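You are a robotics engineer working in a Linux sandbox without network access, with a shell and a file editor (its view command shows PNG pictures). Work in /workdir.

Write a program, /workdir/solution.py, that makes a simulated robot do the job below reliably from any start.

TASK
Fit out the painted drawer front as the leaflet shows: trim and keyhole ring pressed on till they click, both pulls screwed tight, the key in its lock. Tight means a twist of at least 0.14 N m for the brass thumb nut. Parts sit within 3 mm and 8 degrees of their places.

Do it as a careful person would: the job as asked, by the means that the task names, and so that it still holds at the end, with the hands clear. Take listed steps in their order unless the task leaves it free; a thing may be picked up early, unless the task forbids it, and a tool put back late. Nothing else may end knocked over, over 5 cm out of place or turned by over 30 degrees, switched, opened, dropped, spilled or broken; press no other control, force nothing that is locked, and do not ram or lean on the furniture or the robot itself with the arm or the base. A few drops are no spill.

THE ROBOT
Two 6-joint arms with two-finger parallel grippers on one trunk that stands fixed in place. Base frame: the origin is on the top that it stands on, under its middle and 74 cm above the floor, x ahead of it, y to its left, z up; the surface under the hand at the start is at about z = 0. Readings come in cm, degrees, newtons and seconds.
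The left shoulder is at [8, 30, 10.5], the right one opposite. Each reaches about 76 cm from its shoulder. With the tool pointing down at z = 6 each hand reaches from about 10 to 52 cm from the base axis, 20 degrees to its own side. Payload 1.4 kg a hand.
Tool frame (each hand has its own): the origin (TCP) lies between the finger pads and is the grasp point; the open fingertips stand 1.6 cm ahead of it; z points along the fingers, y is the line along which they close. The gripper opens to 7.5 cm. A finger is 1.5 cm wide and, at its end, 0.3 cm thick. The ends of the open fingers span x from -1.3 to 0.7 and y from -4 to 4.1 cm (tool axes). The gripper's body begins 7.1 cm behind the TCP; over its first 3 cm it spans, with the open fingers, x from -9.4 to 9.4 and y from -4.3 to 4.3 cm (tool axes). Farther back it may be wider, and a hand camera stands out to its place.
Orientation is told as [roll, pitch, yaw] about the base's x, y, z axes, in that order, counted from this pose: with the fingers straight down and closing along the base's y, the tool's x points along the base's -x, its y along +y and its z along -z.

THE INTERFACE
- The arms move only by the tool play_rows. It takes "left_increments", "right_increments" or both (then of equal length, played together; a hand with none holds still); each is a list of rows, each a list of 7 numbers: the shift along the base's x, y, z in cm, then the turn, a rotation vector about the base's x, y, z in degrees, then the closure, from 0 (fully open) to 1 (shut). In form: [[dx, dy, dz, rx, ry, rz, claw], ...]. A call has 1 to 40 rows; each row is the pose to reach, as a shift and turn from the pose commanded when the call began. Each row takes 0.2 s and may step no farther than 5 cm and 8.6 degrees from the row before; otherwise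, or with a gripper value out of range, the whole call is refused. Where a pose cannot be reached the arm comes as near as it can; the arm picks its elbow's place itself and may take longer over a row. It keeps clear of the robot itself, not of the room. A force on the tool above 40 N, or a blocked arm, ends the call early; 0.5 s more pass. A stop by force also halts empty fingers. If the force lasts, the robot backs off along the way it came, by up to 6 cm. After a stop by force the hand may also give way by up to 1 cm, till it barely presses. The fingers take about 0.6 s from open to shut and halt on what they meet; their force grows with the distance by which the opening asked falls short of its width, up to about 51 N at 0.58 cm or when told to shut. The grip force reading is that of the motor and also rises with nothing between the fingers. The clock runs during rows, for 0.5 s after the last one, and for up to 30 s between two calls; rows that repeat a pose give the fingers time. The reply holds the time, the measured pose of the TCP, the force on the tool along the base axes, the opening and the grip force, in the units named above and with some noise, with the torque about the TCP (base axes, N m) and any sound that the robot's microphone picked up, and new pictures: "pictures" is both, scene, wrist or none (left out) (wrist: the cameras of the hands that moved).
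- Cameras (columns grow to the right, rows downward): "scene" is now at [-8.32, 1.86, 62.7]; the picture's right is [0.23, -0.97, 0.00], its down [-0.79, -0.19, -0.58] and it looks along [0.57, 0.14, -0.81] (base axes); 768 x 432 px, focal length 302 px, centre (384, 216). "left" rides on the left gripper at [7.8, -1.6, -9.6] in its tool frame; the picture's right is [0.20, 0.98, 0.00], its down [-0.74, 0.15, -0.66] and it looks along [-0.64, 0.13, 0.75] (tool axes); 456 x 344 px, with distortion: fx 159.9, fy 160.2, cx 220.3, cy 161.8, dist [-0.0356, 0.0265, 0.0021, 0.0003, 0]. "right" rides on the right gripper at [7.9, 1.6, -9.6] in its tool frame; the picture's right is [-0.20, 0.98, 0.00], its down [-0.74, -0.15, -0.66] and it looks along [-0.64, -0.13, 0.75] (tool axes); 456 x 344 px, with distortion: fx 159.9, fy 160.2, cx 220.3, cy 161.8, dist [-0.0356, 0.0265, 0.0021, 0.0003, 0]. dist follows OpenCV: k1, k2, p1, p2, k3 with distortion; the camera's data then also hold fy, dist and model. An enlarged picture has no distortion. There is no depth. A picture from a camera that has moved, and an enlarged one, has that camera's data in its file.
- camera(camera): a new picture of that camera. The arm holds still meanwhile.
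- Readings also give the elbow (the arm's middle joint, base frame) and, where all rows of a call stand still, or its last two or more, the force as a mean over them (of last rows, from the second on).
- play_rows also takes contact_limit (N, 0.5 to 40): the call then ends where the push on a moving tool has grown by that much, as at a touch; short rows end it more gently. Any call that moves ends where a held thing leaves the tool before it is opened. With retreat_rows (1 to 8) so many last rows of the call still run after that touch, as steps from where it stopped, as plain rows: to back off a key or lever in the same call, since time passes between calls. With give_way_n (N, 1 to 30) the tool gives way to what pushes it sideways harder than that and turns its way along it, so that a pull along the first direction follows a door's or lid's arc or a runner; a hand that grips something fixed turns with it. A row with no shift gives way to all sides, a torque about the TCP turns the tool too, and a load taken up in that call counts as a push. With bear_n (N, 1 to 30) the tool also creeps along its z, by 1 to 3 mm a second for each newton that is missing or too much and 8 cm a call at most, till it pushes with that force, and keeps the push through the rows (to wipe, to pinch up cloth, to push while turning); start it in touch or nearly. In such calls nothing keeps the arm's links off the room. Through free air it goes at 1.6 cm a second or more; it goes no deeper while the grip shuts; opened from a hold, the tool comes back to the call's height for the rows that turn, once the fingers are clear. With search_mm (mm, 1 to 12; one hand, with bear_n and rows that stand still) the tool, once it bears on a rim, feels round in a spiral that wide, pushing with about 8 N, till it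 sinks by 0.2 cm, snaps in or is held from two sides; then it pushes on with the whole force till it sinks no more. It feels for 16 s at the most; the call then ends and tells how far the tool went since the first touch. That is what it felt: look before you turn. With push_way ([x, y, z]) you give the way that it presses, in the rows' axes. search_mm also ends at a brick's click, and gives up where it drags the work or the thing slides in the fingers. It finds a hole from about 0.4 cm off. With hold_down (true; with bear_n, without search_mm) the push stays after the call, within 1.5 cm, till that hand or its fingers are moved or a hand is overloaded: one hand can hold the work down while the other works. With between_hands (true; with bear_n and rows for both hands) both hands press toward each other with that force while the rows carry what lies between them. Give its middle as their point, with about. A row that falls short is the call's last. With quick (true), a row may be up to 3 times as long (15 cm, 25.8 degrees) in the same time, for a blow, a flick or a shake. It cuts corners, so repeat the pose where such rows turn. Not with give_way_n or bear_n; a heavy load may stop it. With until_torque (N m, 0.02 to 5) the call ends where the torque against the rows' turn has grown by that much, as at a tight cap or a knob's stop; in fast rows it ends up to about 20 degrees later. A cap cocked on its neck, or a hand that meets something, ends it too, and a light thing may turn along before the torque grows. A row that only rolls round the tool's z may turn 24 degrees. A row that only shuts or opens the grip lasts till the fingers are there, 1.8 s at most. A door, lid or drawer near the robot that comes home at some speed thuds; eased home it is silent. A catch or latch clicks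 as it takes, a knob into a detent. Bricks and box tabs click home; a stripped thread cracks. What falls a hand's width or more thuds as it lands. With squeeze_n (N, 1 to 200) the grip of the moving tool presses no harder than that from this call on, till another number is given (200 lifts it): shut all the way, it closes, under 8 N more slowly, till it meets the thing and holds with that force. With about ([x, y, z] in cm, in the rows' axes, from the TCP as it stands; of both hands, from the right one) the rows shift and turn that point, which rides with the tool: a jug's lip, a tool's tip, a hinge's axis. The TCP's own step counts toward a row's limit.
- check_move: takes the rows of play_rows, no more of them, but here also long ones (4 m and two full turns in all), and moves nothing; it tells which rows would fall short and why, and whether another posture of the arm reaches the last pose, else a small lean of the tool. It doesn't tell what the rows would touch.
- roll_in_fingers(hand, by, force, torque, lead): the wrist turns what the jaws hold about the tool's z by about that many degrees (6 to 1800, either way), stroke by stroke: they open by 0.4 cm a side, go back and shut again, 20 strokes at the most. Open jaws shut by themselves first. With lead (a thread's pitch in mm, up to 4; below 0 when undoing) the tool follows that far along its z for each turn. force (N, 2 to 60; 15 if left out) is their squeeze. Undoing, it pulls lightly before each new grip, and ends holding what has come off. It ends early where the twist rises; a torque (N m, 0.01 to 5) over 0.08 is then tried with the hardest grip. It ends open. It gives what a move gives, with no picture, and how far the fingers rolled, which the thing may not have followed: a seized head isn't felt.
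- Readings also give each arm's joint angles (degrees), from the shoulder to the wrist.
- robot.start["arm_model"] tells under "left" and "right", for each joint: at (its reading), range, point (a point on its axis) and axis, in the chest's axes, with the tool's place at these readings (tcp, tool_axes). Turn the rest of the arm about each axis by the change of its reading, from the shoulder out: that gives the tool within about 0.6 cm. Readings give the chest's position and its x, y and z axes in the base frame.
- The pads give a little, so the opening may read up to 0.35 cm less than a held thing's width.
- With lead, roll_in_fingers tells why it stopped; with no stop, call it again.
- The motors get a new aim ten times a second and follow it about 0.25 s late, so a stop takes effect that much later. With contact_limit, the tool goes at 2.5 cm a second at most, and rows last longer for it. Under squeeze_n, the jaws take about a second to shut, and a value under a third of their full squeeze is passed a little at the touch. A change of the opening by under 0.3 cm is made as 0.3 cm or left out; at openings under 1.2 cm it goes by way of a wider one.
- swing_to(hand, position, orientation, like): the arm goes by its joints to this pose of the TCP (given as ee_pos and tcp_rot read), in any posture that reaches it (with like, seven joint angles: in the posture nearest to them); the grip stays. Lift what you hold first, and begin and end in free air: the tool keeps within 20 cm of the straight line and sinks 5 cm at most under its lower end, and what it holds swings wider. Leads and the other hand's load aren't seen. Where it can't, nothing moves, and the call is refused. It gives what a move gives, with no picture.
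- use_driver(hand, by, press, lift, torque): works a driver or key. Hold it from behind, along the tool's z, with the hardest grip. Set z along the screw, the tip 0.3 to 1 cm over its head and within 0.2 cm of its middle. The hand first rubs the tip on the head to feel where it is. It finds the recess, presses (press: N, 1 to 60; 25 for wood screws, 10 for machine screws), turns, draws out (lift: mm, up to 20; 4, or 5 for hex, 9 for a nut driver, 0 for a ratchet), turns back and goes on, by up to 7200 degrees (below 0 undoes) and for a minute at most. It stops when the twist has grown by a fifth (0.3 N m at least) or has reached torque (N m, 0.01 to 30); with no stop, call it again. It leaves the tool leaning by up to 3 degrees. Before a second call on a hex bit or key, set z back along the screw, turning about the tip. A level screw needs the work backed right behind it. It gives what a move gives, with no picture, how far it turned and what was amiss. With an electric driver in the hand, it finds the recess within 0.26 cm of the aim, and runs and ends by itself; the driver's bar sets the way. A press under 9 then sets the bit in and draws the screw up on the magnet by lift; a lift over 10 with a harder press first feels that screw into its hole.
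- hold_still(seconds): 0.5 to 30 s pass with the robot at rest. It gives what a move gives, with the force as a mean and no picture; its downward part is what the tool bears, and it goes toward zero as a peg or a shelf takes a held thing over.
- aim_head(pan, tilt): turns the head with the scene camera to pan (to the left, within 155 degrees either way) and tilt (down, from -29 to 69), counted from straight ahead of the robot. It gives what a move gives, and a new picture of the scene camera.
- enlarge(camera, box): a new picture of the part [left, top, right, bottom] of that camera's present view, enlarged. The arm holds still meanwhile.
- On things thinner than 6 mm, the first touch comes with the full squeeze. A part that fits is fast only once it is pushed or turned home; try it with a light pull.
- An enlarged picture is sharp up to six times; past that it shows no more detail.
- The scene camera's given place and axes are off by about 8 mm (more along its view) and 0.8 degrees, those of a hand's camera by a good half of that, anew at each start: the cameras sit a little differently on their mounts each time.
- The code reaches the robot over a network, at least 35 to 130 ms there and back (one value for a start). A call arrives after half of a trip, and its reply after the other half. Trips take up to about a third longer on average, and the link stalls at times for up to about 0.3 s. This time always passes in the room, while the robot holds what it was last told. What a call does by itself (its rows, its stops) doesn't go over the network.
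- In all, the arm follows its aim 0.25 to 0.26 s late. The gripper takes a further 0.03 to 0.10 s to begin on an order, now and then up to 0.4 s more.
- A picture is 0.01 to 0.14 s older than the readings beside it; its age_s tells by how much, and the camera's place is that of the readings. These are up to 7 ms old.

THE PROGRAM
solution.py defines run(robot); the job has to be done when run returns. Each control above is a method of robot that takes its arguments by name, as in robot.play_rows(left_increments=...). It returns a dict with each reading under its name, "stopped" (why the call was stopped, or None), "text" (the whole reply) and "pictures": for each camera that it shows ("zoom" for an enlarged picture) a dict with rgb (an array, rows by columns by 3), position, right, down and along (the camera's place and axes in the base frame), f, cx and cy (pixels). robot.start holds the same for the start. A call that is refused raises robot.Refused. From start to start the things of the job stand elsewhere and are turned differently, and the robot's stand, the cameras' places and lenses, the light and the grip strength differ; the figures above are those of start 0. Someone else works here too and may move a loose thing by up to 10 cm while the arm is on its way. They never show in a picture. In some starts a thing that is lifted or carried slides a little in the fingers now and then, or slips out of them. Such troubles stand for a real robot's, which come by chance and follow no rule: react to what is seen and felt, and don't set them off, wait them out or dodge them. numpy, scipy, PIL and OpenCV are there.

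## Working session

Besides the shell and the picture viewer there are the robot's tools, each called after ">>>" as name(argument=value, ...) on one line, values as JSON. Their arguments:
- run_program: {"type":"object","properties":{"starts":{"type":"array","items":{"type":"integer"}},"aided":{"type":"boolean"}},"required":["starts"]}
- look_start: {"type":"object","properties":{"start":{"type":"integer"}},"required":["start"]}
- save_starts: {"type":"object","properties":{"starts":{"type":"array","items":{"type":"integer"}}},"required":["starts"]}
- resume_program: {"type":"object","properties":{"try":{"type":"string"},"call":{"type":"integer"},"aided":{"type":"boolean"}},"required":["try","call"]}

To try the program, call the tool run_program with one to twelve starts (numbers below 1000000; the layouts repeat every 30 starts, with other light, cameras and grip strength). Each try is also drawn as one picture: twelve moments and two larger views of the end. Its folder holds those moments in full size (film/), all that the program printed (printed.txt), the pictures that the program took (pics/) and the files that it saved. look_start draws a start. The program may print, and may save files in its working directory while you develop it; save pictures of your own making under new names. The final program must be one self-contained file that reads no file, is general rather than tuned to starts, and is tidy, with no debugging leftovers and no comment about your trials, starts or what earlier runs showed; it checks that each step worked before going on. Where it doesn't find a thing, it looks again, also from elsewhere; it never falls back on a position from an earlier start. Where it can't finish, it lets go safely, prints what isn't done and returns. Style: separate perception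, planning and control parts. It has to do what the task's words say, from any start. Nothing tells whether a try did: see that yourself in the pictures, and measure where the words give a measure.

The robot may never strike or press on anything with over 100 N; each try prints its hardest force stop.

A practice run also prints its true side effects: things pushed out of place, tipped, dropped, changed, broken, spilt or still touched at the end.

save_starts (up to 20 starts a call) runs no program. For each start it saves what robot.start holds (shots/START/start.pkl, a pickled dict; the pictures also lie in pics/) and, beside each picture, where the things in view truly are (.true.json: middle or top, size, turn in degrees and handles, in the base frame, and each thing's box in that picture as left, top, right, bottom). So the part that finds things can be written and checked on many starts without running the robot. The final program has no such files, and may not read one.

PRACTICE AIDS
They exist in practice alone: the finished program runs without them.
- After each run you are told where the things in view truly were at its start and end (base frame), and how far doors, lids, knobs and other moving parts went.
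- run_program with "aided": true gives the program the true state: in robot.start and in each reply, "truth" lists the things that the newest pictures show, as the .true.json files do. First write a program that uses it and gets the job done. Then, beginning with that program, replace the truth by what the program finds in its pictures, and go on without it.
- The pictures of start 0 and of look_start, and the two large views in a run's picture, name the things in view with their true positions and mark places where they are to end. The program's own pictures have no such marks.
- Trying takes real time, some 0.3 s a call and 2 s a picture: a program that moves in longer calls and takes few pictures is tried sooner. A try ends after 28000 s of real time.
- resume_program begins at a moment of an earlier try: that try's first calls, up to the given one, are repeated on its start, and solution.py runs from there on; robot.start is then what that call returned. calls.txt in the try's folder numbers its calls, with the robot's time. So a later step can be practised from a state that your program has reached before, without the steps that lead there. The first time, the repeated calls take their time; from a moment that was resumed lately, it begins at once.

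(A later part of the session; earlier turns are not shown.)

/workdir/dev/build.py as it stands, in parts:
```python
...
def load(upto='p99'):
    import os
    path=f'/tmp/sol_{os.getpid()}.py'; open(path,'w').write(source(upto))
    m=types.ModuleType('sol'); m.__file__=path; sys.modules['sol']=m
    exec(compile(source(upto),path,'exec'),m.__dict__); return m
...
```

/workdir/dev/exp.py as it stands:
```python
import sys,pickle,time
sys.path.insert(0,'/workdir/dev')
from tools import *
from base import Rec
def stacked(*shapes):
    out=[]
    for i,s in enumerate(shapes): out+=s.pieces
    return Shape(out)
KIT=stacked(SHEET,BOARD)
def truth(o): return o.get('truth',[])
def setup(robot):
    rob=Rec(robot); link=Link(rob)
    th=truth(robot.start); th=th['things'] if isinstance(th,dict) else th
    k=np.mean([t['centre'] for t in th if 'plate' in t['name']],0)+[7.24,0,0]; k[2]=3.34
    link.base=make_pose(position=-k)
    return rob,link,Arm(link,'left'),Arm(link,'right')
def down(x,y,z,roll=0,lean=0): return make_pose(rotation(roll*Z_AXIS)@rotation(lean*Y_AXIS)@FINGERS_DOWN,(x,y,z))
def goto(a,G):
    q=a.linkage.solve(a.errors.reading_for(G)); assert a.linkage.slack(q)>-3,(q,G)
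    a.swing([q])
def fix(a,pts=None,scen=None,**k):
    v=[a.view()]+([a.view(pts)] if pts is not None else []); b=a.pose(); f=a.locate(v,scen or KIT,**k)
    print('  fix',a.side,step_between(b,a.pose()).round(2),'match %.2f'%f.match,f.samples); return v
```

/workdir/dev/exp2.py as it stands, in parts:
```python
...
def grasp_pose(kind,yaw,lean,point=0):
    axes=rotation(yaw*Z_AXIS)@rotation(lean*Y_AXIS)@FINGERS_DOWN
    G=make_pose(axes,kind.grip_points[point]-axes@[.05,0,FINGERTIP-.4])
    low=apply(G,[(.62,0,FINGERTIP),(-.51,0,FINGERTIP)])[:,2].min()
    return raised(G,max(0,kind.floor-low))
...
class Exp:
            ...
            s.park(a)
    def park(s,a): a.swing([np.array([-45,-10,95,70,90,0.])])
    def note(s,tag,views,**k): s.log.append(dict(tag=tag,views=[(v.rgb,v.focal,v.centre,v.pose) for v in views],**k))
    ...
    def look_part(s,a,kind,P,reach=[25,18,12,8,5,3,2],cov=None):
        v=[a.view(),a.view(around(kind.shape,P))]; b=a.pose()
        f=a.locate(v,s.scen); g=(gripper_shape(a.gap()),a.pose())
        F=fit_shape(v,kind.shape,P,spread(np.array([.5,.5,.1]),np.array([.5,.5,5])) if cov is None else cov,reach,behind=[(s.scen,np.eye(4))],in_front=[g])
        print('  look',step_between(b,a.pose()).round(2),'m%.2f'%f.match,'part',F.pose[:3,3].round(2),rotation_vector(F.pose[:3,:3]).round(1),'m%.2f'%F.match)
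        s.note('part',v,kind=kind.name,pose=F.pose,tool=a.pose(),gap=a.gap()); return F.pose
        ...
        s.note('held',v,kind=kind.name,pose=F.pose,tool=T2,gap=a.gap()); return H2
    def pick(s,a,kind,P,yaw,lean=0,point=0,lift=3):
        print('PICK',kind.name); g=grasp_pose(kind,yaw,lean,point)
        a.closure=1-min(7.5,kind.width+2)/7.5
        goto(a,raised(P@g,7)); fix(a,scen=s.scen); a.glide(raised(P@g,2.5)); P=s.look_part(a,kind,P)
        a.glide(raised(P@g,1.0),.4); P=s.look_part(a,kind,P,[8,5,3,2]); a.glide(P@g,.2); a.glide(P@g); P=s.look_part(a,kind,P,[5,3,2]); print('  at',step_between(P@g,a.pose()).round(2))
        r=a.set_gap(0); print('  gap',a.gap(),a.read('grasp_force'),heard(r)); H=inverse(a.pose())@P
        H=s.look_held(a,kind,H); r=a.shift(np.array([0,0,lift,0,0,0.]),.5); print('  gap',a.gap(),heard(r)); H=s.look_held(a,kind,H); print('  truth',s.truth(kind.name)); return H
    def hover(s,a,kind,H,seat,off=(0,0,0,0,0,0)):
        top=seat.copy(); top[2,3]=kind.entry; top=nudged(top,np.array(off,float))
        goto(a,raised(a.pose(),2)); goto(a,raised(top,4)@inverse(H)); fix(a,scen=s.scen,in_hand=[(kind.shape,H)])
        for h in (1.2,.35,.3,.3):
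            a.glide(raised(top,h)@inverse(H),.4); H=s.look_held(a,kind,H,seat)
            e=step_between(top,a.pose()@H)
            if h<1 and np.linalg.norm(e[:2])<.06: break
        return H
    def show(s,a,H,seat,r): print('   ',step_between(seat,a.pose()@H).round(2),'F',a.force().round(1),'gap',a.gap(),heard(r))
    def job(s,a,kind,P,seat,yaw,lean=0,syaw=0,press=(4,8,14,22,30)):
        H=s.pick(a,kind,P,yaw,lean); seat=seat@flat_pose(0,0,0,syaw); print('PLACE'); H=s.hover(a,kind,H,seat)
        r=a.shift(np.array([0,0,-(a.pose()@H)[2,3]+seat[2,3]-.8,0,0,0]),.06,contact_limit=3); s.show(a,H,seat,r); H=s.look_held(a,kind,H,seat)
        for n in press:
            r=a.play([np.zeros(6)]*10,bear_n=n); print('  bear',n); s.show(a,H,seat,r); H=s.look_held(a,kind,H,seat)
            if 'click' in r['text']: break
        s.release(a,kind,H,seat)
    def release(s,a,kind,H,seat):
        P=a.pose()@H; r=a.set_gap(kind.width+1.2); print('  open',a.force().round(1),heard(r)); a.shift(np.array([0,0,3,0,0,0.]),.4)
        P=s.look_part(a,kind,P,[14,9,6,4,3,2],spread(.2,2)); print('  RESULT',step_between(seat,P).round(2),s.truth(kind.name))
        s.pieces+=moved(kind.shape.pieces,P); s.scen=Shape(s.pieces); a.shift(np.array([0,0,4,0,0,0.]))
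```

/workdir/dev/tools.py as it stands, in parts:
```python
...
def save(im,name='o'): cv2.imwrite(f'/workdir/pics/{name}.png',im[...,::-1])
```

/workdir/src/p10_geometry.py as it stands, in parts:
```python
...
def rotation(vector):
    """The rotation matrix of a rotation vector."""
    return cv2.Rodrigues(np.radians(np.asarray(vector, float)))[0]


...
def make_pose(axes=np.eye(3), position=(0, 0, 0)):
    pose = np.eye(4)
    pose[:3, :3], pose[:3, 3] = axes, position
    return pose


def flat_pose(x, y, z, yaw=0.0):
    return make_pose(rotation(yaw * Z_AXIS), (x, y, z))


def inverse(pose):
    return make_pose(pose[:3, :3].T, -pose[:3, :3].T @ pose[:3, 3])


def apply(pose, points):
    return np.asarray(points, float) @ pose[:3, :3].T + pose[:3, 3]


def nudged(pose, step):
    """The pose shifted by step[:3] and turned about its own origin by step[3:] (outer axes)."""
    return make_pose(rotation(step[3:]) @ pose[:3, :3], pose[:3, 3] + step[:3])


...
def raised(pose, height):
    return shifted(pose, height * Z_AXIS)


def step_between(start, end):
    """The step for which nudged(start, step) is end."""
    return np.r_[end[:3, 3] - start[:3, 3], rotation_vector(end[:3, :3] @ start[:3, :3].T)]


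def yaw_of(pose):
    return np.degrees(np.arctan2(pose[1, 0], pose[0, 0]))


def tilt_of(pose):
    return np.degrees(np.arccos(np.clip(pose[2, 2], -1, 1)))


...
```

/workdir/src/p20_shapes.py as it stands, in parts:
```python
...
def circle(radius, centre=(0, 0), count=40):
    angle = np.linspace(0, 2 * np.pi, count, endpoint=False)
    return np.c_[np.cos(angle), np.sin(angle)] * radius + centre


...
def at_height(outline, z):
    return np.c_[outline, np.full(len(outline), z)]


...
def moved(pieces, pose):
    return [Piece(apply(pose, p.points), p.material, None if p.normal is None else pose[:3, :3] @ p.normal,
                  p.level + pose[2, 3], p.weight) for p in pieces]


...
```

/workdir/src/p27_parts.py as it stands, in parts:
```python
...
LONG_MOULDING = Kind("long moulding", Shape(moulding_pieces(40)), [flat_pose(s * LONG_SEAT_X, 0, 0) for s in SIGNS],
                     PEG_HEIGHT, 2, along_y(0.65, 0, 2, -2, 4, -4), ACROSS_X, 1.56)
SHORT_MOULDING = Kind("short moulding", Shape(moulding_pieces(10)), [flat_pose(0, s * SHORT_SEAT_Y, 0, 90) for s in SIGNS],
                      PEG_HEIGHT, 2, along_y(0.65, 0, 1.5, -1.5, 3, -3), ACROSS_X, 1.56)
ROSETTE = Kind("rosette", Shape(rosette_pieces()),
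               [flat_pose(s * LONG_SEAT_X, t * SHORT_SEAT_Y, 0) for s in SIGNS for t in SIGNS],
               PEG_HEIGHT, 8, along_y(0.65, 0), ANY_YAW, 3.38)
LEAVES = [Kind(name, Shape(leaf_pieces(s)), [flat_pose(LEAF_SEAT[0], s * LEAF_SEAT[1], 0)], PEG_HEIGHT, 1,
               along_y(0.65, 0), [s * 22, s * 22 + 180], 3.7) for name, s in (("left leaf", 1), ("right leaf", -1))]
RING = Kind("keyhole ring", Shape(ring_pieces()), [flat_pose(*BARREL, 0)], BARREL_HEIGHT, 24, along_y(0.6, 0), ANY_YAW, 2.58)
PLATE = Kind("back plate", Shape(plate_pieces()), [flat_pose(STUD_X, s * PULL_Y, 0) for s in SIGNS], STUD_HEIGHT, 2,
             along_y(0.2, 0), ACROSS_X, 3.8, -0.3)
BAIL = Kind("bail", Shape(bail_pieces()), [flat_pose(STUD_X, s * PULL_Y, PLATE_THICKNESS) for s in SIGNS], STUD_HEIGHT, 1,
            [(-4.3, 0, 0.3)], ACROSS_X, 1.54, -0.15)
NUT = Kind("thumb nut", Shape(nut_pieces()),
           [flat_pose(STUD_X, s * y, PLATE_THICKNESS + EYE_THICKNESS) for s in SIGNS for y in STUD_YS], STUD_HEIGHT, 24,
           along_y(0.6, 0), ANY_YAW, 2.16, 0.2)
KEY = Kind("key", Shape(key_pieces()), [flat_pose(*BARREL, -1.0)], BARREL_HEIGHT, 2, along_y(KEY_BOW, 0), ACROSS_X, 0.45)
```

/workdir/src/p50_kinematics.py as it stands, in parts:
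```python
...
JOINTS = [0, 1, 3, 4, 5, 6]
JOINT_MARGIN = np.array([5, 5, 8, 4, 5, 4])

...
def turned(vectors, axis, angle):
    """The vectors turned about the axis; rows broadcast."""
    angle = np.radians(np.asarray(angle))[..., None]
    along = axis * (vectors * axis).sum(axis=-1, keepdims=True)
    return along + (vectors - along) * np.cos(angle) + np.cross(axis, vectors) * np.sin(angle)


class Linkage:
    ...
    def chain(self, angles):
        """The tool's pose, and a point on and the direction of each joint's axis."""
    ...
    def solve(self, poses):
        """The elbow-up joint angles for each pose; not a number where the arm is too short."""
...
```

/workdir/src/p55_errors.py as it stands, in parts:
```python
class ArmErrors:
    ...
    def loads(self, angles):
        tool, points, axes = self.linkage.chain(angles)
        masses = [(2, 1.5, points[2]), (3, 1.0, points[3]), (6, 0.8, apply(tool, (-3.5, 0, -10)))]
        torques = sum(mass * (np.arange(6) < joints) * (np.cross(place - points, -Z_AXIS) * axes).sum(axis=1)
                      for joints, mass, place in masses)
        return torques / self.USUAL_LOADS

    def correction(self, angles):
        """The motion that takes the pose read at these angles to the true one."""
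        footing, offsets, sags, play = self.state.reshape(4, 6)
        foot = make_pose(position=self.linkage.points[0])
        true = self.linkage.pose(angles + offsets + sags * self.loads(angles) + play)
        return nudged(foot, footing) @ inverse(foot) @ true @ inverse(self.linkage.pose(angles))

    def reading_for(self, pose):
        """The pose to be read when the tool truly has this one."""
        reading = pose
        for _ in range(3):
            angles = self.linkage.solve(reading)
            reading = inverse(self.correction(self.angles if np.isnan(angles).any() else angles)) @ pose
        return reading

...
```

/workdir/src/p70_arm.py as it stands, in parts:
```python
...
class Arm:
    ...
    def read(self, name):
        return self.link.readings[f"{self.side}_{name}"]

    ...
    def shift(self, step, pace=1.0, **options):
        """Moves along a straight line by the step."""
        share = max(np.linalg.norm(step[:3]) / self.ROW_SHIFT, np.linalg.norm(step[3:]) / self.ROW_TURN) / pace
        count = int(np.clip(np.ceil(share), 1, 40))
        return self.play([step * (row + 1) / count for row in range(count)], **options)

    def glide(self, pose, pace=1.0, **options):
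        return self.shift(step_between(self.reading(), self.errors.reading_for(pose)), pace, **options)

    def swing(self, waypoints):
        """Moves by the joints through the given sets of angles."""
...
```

```bash
cd /workdir && python3 - <<'E'
p='src/p50_kinematics.py'; s=open(p).read()
s=s.replace("JOINT_MARGIN = np.array([5, 5, 8, 4, 5, 4])","JOINT_MARGIN = np.array([5, 5, 8, 3, 5, 4])")
s+='''
    def upper_arms(self, angles):
        """The shoulder and the elbow at each set of angles."""
        foot, shoulder, elbow = self.points[:3]
        change = angles - self.rest
        elbow = shoulder + turned(elbow - shoulder, self.axes[1], change[..., 1])
        return [foot + turned(point - foot, self.axes[0], change[..., 0]) for point in (shoulder, elbow)]
'''
open(p,'w').write(s)
p='src/p55_errors.py'; s=open(p).read()
s=s.replace('''    def correction(self, angles):
        """The motion that takes the pose read at these angles to the true one."""
        footing, offsets, sags, play = self.state.reshape(4, 6)
        foot = make_pose(position=self.linkage.points[0])
        true = self.linkage.pose(angles + offsets + sags * self.loads(angles) + play)
        return nudged(foot, footing) @ inverse(foot) @ true @ inverse(self.linkage.pose(angles))
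''','''    def footing(self):
        foot = make_pose(position=self.linkage.points[0])
        return nudged(foot, self.state[:6]) @ inverse(foot)

    def slips(self, angles):
        """By how much the joints truly stand off these readings."""
        offsets, sags, play = self.state[6:].reshape(3, 6)
        return offsets + sags * self.loads(angles) + play

    def true_pose(self, angles):
        return self.footing() @ self.linkage.pose(angles + self.slips(angles))

    def correction(self, angles):
        """The motion that takes the pose read at these angles to the true one."""
        return self.true_pose(angles) @ inverse(self.linkage.pose(angles))

    def angles_for(self, poses):
        """Roughly the angles to be read when the tool truly has each of the poses."""
        return self.linkage.solve(inverse(self.footing()) @ poses) - self.slips(self.angles)
''')
open(p,'w').write(s)
p='src/p27_parts.py'; s=open(p).read()
open(p,'w').write(s)
E
cat > src/p60_planning.py <<'E'


# ======================================================================================
# Planning: clearance, routes and grasps
# ======================================================================================

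def finger_samples():
    """Points on the faces of the finger on the +y side, with the jaws shut."""
    sections = np.array([FINGER_TIP, FINGER_WAIST, FINGER_ROOT])
    sections[0, :, 2] = FINGERTIP
    sections = np.vstack([np.linspace(sections[0], sections[1], 9), np.linspace(sections[1], sections[2], 5)[1:]])
    return np.vstack([np.linspace(section[:2], section[2:], 6).reshape(-1, 3) for section in sections])


def housing_samples():
    """Points on the gripper's carriages, its motors and its camera."""
    def grid(*ranges):
        return np.array(list(itertools.product(*(np.linspace(*r) for r in ranges))))
    motors = np.vstack([at_height(circle(3.2, (-4.4, 0), 8), z) for z in (-11, -15, -19)])
    return np.vstack([grid((-8, 0.7, 5), (-5.5, 5.5, 7), (-7, -7, 1)), grid((2, 9.4, 5), (-3, 3, 4), (-11, -8.2, 2)), motors])


FINGER_SAMPLES, HOUSING_SAMPLES = finger_samples(), housing_samples()


def both_fingers(gap):
    finger = FINGER_SAMPLES + [0, gap / 2, 0]
    return np.vstack([finger, finger * [1, -1, 1]])


def carry_points(poses, points):
    """The points, given in the frame of each of the poses."""
    return points @ np.swapaxes(poses[..., :3, :3], -1, -2) + poses[..., None, :3, 3]


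class Relief:
    """The heights of everything that stands on the table, on a grid."""
    CELL, CORNER, CELLS = 0.15, np.array([-45.0, -78.0]), (640, 1040)

    def __init__(self, pieces):
        self.heights = np.full(self.CELLS, TABLE_LEVEL, np.float32)
        for piece in sorted(pieces, key=lambda piece: piece.points[:, 2].max()):
            cells = (((piece.points[:, :2] - self.CORNER) / self.CELL - 0.5)[:, ::-1] * 16).astype(np.int32)
            outline = cv2.convexHull(cells) if piece.normal is None else cells
            cv2.fillPoly(self.heights, [outline], float(piece.points[:, 2].max()), shift=4)
        self.widened = {}

    def height(self, points, margin):
        """The greatest height within the margin round each point."""
        if margin not in self.widened:
            size = 2 * int(round(margin / self.CELL)) + 1
            self.widened[margin] = cv2.dilate(self.heights, cv2.getStructuringElement(cv2.MORPH_ELLIPSE, (size, size)))
        cells = np.clip(((points[..., :2] - self.CORNER) / self.CELL).astype(int), 0, np.array(self.CELLS) - 1)
        return self.widened[margin][cells[..., 0], cells[..., 1]]

    def clearance(self, poses, points, margin):
        """How far the lowest of the points stays above things, in each of the poses."""
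        points = carry_points(poses, points)
        return (points[..., 2] - self.height(points, margin)).min(axis=-1)


def distance_to_segment(points, start, end):
    run = end - start
    share = np.clip(((points - start) * run).sum(axis=-1) / (run * run).sum(axis=-1), 0, 1)
    return np.linalg.norm(points - start - share[..., None] * run, axis=-1)


class Workspace:
    """Where one arm can hold its gripper, given the robot's own columns and the things on the table."""
    UPPER_ARM_RADIUS = 4.5

    def __init__(self, errors, columns, relief):
        self.errors, self.linkage, self.columns, self.relief = errors, errors.linkage, columns, relief

    def room_to_robot(self, poses, angles):
        points = carry_points(poses, np.vstack([HOUSING_SAMPLES, both_fingers(4)[::40]]))
        shoulders, elbows = (joint[..., None, :] for joint in self.linkage.upper_arms(angles))
        rooms = [distance_to_segment(points, shoulders, elbows).min(axis=-1) - self.UPPER_ARM_RADIUS]
        for start, end, radius in self.columns:
            rooms.append(distance_to_segment(points, start, end).min(axis=-1) - radius)
            if np.linalg.norm(start[:2] - self.linkage.points[0, :2]) > 1:
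                rooms.append(distance_to_segment(elbows[..., 0, :], start, end) - radius - self.UPPER_ARM_RADIUS)
        return np.min(rooms, axis=0)

    def costs(self, poses, gap, hover):
        """How ill each pose suits the tool with that opening; infinite where it can't be taken."""
        poses, index = np.unique(np.round(poses, 4) + 0.0, axis=0, return_inverse=True)
        angles = self.errors.angles_for(poses)
        above = self.errors.angles_for(make_pose(position=hover * Z_AXIS) @ poses)
        slack = np.minimum(self.linkage.slack(angles), self.linkage.slack(above) + 2)
        level = np.abs(poses[:, 2, 1]) < np.sin(np.radians(14))
        good = (slack > 0) & level & (poses[:, 2, 2] < -0.5)
        costs = np.full(len(poses), np.inf)
        poses, fingers = poses[good], both_fingers(gap)
        rooms = [(self.relief.clearance(poses, fingers, 0.0), 0.1, 0.05, 30),
                 (self.relief.clearance(poses, fingers, 0.15), 0.1, 0.1, 3),
                 (self.relief.clearance(poses, fingers, 0.45), 0.1, 0.3, 1),
                 (self.relief.clearance(poses, HOUSING_SAMPLES, 1.05), 1.2, 0.8, 10),
                 (self.room_to_robot(poses, angles[good]), 2.5, 2.0, 10), (slack[good], 6, 6, 1)]
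        costs[good] = sum(price * np.clip((wanted - room) / scale, 0, 1) for room, wanted, scale, price in rooms)
        costs[good] += 20 * np.abs(poses[:, 2, 1]) + 0.3 * (angles[good, 5] / 100) ** 2
        costs[good] += np.where((rooms[3][0] < 0) | (rooms[4][0] < 0), np.inf, 0)
        return costs[index.ravel()]

    def lifted(self, angles, level):
        """The angles with the tool raised to the level, leaning outward as far as its reach demands."""
        pose = self.errors.true_pose(angles)
        if pose[2, 3] >= level:
            return angles
        hinge = self.linkage.chain(angles)[2][1]
        poses = np.array([nudged(pose, np.r_[0, 0, level - pose[2, 3], -lean * hinge]) for lean in range(0, 45, 3)])
        options = self.errors.angles_for(poses)
        slack = self.linkage.slack(options)
        if slack.max() < -2:
            return angles - [0, 1.2 * (level - pose[2, 3]), 0, 0, 0, 0]
        return options[np.argmax(np.minimum(slack, 0))]

    def route(self, start, goal, load):
        """Sets of angles that lead up, across and down to the goal; the load is points that ride with the tool."""
        points = np.vstack([HOUSING_SAMPLES, load])
        for level in (-2, 2, 4, 6, 8, 10, 13, 16, 20):
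            nodes = [self.lifted(start, level), self.lifted(goal, level)]
            poses = np.array([self.errors.true_pose(angles) for angles in np.linspace(*nodes, 24)])
            if self.relief.clearance(poses, points, 1.5).min() > 1.5:
                break
        return nodes + [goal]


PAD = np.array([-0.1, 0, FINGERTIP - 0.4])
LEANS = (0, -6, 6, -12, 12, -20, 20, -28, 28, -36, 36, -44, 44)


def grasps_of(kind):
    """The tool's poses in the part's frame, and what each costs."""
    poses, costs = [], []
    for (rank, point), yaw, lean in itertools.product(enumerate(kind.grip_points), kind.grip_yaws, LEANS):
        axes = rotation(yaw * Z_AXIS) @ rotation(lean * Y_AXIS) @ FINGERS_DOWN
        pose = make_pose(axes, point - axes @ PAD)
        poses.append(raised(pose, max(0, kind.floor - apply(pose, FINGER_SAMPLES)[:, 2].min())))
        costs.append((lean / 14) ** 2 + 0.8 * ((rank + 1) // 2))
    return np.array(poses), np.array(costs)


def turns_of(pose, count):
    return [pose @ flat_pose(0, 0, 0, 360 * index / count) for index in range(count)]
E
python3 - <<'E'
p='/workdir/dev/exp2.py'; s=open(p).read()
s=s.replace("    def park(s,a)","""    def space(s,a):
        cols=[(b.linkage.points[0]-[0,0,7],b.linkage.points[0]+[0,0,7],4.5) for b in (s.L,s.R)]+[(apply(a.link.base,(0,0,0)),apply(a.link.base,(-3,0,60)),3.)]
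        return Workspace(a.errors,cols,Relief(s.pieces))
    def goto(s,a,G,load=None):
        q=a.linkage.solve(a.errors.reading_for(G)); assert a.linkage.slack(q)>-3,(q,G)
        a.swing(s.space(a).route(a.angles(),q,both_fingers(a.gap()) if load is None else load))
    def up(s,a,z): a.swing([s.space(a).lifted(a.angles(),z)])
    def plan(s,a,kind,P,seat,maxlean=50):
        t=time.time(); g,c=grasps_of(kind); w=s.space(a); c=c+w.costs(P@g,kind.width+1.4,2.5)
        seats=turns_of(seat,kind.symmetry); C=w.costs((np.array(seats)[:,None]@g).reshape(-1,4,4),kind.width+.5,kind.entry+1.2-seat[2,3]).reshape(len(seats),-1)+c
        C+=np.array([(np.linalg.norm(step_between(P,x)[3:])/180)**2 for x in seats])[:,None]*(3 if kind is LONG_MOULDING else .3)
        i,j=np.unravel_index(np.argmin(C),C.shape); print('plan',C[i,j],c[j],'seat turn',i,'grasp yaw %.0f lean %.0f'%(yaw_of(g[j]@make_pose(FINGERS_DOWN)),180-tilt_of(g[j])),g[j][:3,3].round(2),'%.2fs'%(time.time()-t))
        return g[j],seats[i]
    def park(s,a)""")
s=s.replace("def pick(s,a,kind,P,yaw,lean=0,point=0,lift=3):\n        print('PICK',kind.name); g=grasp_pose(kind,yaw,lean,point)","def pick(s,a,kind,P,g,lift=2.5):\n        print('PICK',kind.name)")
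s=s.replace("kind.width+2)/7.5","kind.width+1.4)/7.5")
s=s.replace("goto(a,raised(P@g,7)); fix(a,scen=s.scen); a.glide(raised(P@g,2.5)); P=s.look_part(a,kind,P)","q=a.errors.angles_for(P@g); w=s.space(a); a.swing(w.route(a.angles(),w.lifted(q,(P@g)[2,3]+6),both_fingers(4))); fix(a,scen=s.scen); a.glide(raised(P@g,2.5)); P=s.look_part(a,kind,P)")
s=s.replace("goto(a,raised(a.pose(),2)); goto(a,raised(top,4)@inverse(H)); fix(a,scen=s.scen,in_hand=[(kind.shape,H)])","w=s.space(a); G=top@inverse(H); s.up(a,7); a.swing(w.route(a.angles(),w.lifted(a.errors.angles_for(G),G[2,3]+3.5),apply(H,kind.shape.points[::10]))); fix(a,scen=s.scen,in_hand=[(kind.shape,H)])")
s=s.replace("def job(s,a,kind,P,seat,yaw,lean=0,syaw=0,press=(4,8,14,22,30)):\n        H=s.pick(a,kind,P,yaw,lean); seat=seat@flat_pose(0,0,0,syaw); print('PLACE')","def job(s,a,kind,P,seat,press=(4,8,14,22,30)):\n        g,seat=s.plan(a,kind,P,seat); H=s.pick(a,kind,P,g); print('PLACE')")
s=s.replace("a.shift(np.array([0,0,4,0,0,0.]))","s.up(a,8)")
open(p,'w').write(s)
E
cat > solution.py <<'E'
import sys
sys.path.insert(0,'/workdir/dev')
from exp2 import *
def run(robot):
    rob,link,L,R=setup(robot)
    try:
        W=Exp(rob,L,R); W.start()
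        W.job(L,LONG_MOULDING,flat_pose(14.56,0,SHEET_LEVEL),LONG_MOULDING.seats[0])
        W.job(L,SHORT_MOULDING,flat_pose(10.75,29,SHEET_LEVEL,90),SHORT_MOULDING.seats[0])
        W.job(L,ROSETTE,flat_pose(19.26,25,SHEET_LEVEL),ROSETTE.seats[0])
        W.job(L,LEAVES[0],flat_pose(8.1,38.5,SHEET_LEVEL),LEAVES[0].seats[0])
    finally: rob.save(); pickle.dump(W.log,open('W.pkl','wb'))
E
cd dev && cat > t.py <<'E'
from exp2 import *
class Fake: start=load(10)[0][2]
rob,link,L,R=setup(Fake()); W=Exp(rob,L,R)
W.plan(L,LONG_MOULDING,flat_pose(14.56,0,SHEET_LEVEL),LONG_MOULDING.seats[0])
W.plan(L,LONG_MOULDING,flat_pose(19.36,0,SHEET_LEVEL),LONG_MOULDING.seats[0])
W.plan(L,SHORT_MOULDING,flat_pose(10.75,29,SHEET_LEVEL,90),SHORT_MOULDING.seats[0])
for k in (LONG_MOULDING,SHORT_MOULDING):
    for s in k.seats: W.pieces+=moved(k.shape.pieces,s)
for i in (0,2): W.plan(L,ROSETTE,flat_pose(19.26,25,SHEET_LEVEL),ROSETTE.seats[i])
W.plan(L,LEAVES[0],flat_pose(8.1,38.5,SHEET_LEVEL),LEAVES[0].seats[0])
W.plan(L,RING,flat_pose(20.2,38.45,SHEET_LEVEL),RING.seats[0])
W.plan(L,PLATE,flat_pose(-7.2,34.5,SHEET_LEVEL+.8),PLATE.seats[0])
W.plan(L,BAIL,flat_pose(1.04,33.45,SHEET_LEVEL+.4),BAIL.seats[0])
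W.plan(L,NUT,flat_pose(15.26,39,SHEET_LEVEL),NUT.seats[0])
W.plan(R,KEY,flat_pose(20.26,-38.5,SHEET_LEVEL),KEY.seats[0])
E
python3 t.py
```

```text
plan 0.32172176679128495 0.26168197958204586 seat turn 0 grasp yaw -90 lean 6 [-0.    0.21  1.76] 0.03s
plan 2.2062879566455074 2.138247010664945 seat turn 0 grasp yaw -90 lean 20 [-0.    0.45  1.82] 0.03s
plan 0.004454415112182553 6.749556004136835e-05 seat turn 0 grasp yaw -90 lean 0 [-0.   0.1  1.7] 0.03s
plan 1.093821676086945 0.0004033117142948659 seat turn 1 grasp yaw 0 lean 0 [-0.1  0.   1.7] 0.05s
plan 2.4810370996811066 0.735150164628941 seat turn 1 grasp yaw 0 lean 12 [-0.32  0.    1.8 ] 0.05s
plan 0.10959366352266174 0.0002813986672379398 seat turn 0 grasp yaw 22 lean 0 [-0.09 -0.04  1.7 ] 0.02s
plan 0.0882245094786153 0.0876601502485994 seat turn 0 grasp yaw -45 lean 0 [-0.07  0.07  1.7 ] 0.06s
plan 34.37070653513014 0.28691024081008765 seat turn 0 grasp yaw -90 lean 0 [-0.    0.1   1.25] 0.02s
plan 2.144784190845416 2.059979435663802 seat turn 0 grasp yaw -90 lean 12 [-4.3   0.32  1.4 ] 0.02s
plan 0.015266030780029197 0.0062385813062098465 seat turn 22 grasp yaw 0 lean 0 [-0.1   0.    1.65] 0.06s
plan 0.8876199372247282 0.8523027387953803 seat turn 0 grasp yaw 90 lean 6 [-0.   -0.21  5.55] 0.02s
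```

>>> run_program(starts=[12], aided=true)

```text
start 12: the program ran to its end; ended at 168 s after 220 calls; force stops 0; side effects: none; picture: runs/012_start12/film.png
truly, at the start (base frame, cm): brass back plate middle [22.0, 36.5, 2.9], turned -90.0 degrees; brass bail pull middle [28.1, 35.5, 2.2], turned -90.0 degrees; brass back plate middle [22.0, -32.5, 2.9], turned -90.0 degrees; brass bail pull middle [28.1, -31.5, 2.2], turned -90.0 degrees; drawer key middle [49.5, -36.5, 4.3], turned -90.0 degrees; long moulding middle [43.8, 2.0, 2.1], turned -90.0 degrees; short moulding middle [40.0, 31.0, 2.1], turned -90.0 degrees; left carved leaf middle [37.3, 40.5, 2.0], turned -90.0 degrees; corner rosette middle [48.5, 27.0, 2.1], turned -90.0 degrees; corner rosette middle [49.3, 33.5, 2.1], turned -90.0 degrees; brass thumb nut middle [31.0, 49.4, 1.0], turned -166.0 degrees; brass thumb nut middle [44.5, 41.0, 2.6], turned 90.0 degrees; long moulding middle [48.6, 2.0, 2.1], turned -90.0 degrees; short moulding middle [17.0, -27.4, 0.7], turned 177.0 degrees; right carved leaf middle [37.3, -36.5, 2.0], turned -90.0 degrees; corner rosette middle [44.1, -25.7, 2.1], turned 102.0 degrees
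truly, at the end (base frame, cm): brass back plate middle [22.0, 36.5, 2.9], turned -90.0 degrees; brass bail pull middle [28.1, 35.5, 2.2], turned -90.0 degrees; brass back plate middle [22.0, -32.5, 2.9], turned -90.0 degrees; brass bail pull middle [28.1, -31.5, 2.2], turned -90.0 degrees; drawer key middle [49.5, -36.5, 4.3], turned -90.0 degrees; long moulding middle [36.3, 2.0, 4.1], turned -90.0 degrees; short moulding middle [29.2, 24.1, 4.1], turned -90.0 degrees; left carved leaf middle [29.8, 6.4, 4.0], turned -90.0 degrees; corner rosette middle [36.3, 24.1, 4.1], turned -91.0 degrees; corner rosette middle [49.3, 33.5, 2.1], turned -90.0 degrees; brass thumb nut middle [31.0, 49.4, 1.0], turned -166.0 degrees; brass thumb nut middle [44.5, 41.0, 2.6], turned 90.0 degrees; long moulding middle [48.6, 2.0, 2.1], turned -90.0 degrees; short moulding middle [17.0, -27.4, 0.7], turned 177.0 degrees; right carved leaf middle [37.3, -36.5, 2.0], turned -90.0 degrees; corner rosette middle [44.1, -25.7, 2.1], turned 102.0 degrees
 0.1 -0.1] m0.93
  at [ 0.03 -0.08 -0.25 -0.36  0.38  0.1 ]
  gap 3.65 50.9 []
  held [ 0.    0.02  0.01  0.   -0.03  0.04] m0.96 dH [ 0.12 -0.16 -0.01 -0.   -0.02  0.76] m0.90 err [ 8.26 38.45 -1.97]
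  gap 3.65 []
  held [-0.02  0.04  0.03  0.06 -0.    0.24] m0.89 dH [ 0.   -0.   -0.01  0.13 -0.07  0.01] m0.89 err [ 8.19 38.39  0.03]
  truth [([8.26, 38.4, 0.66], -89.0, 0), ([8.06, -38.5, -1.34], -90.0, 0)]
PLACE
  fix left [ 0.    0.02 -0.07 -0.13  0.01 -0.01] match 0.90 1042
  held [-0.07  0.02 -0.01 -0.1   0.24 -0.21] m0.87 dH [ 0.   -0.   -0.   -0.07  0.1  -0.04] m0.92 err [-0.07  0.03  2.01 -0.5   0.03 -0.02]
  held [ 0.01  0.03 -0.12  0.05  0.05  0.14] m0.78 dH [-0.01 -0.   -0.01 -0.02  0.06  0.13] m0.91 err [ 0.01  0.03  0.97 -0.2   0.    0.07]
    [ 0.02 -0.02  0.49 -0.26  0.18  0.07] F [-0.3  0.8  0.8] gap 3.65 ["stopped in row 6 (left hand): the force on the tool changed by as much as was asked; the commanded pose now lies on the row's line, as far along as the tool got"]
  held [ 0.01 -0.    0.1  -0.12  0.02  0.05] m0.87 dH [0.   0.   0.04 0.11 0.34 0.01] m0.91 err [ 0.04 -0.02  0.63 -0.26  0.55  0.13]
  bear 4
    [ 0.03  0.05  0.14 -0.09  0.37  0.14] F [0.3 0.  4.6] gap 3.65 []
  held [ 0.   -0.01  0.02 -0.13  0.1  -0.  ] m0.86 dH [ 0.01  0.   -0.03 -0.17 -0.2  -0.02] m0.92 err [ 0.04  0.03  0.13 -0.38  0.27  0.12]
  bear 8
    [ 0.03 -0.03  0.08 -0.75  0.13  0.11] F [0.3 0.1 7.4] gap 3.65 []
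  held [ 0.01  0.    0.02 -0.03  0.05 -0.  ] m0.86 dH [ 0.    0.    0.    0.   -0.    0.02] m0.92 err [ 0.04 -0.02  0.11 -0.78  0.17  0.13]
  bear 14
    [ 0.04 -0.01 -0.03 -1.07 -0.18  0.12] F [ 2.4 -0.5 14.2] gap 3.65 ['heard: snap']
  held [-0.    0.01  0.05 -0.03  0.03 -0.04] m0.86 dH [-0.01  0.01 -0.    0.68  0.5   0.09] m0.93 err [ 0.03  0.01  0.02 -0.42  0.35  0.18]
  bear 22
    [ 0.03  0.02 -0.   -0.95 -0.19  0.17] F [ 2.5 -2.5 20.3] gap 3.67 []
  held [-0.   -0.01  0.05 -0.05 -0.01 -0.01] m0.86 dH [-0.    0.   -0.03  0.61  0.58  0.03] m0.93 err [ 0.03  0.01  0.02 -0.38  0.37  0.19]
  bear 30
    [-0.14  0.1  -0.15 -0.48  0.64  0.09] F [ 2.9 -1.1 28.1] gap 3.67 []
  held [ 0.13 -0.08  0.14 -0.25 -0.26 -0.  ] m0.86 dH [ 0.03 -0.01  0.01  0.42 -0.07  0.1 ] m0.94 err [ 0.03  0.01  0.01 -0.32  0.31  0.18]
  open [ 0.9  0.8 27.2] ['heard: pop']
  look [-0.1   0.04 -0.16  0.1   0.38  0.1 ] m0.77 part [0.56 4.42 0.02] [-0.1  0.5 -0. ] m0.96
  RESULT [ 0.06 -0.03  0.02 -0.07  0.53 -0.04] [([0.56, 4.4, 0.66], -90.0, 0), ([8.06, -38.5, -1.34], -90.0, 0)]
```

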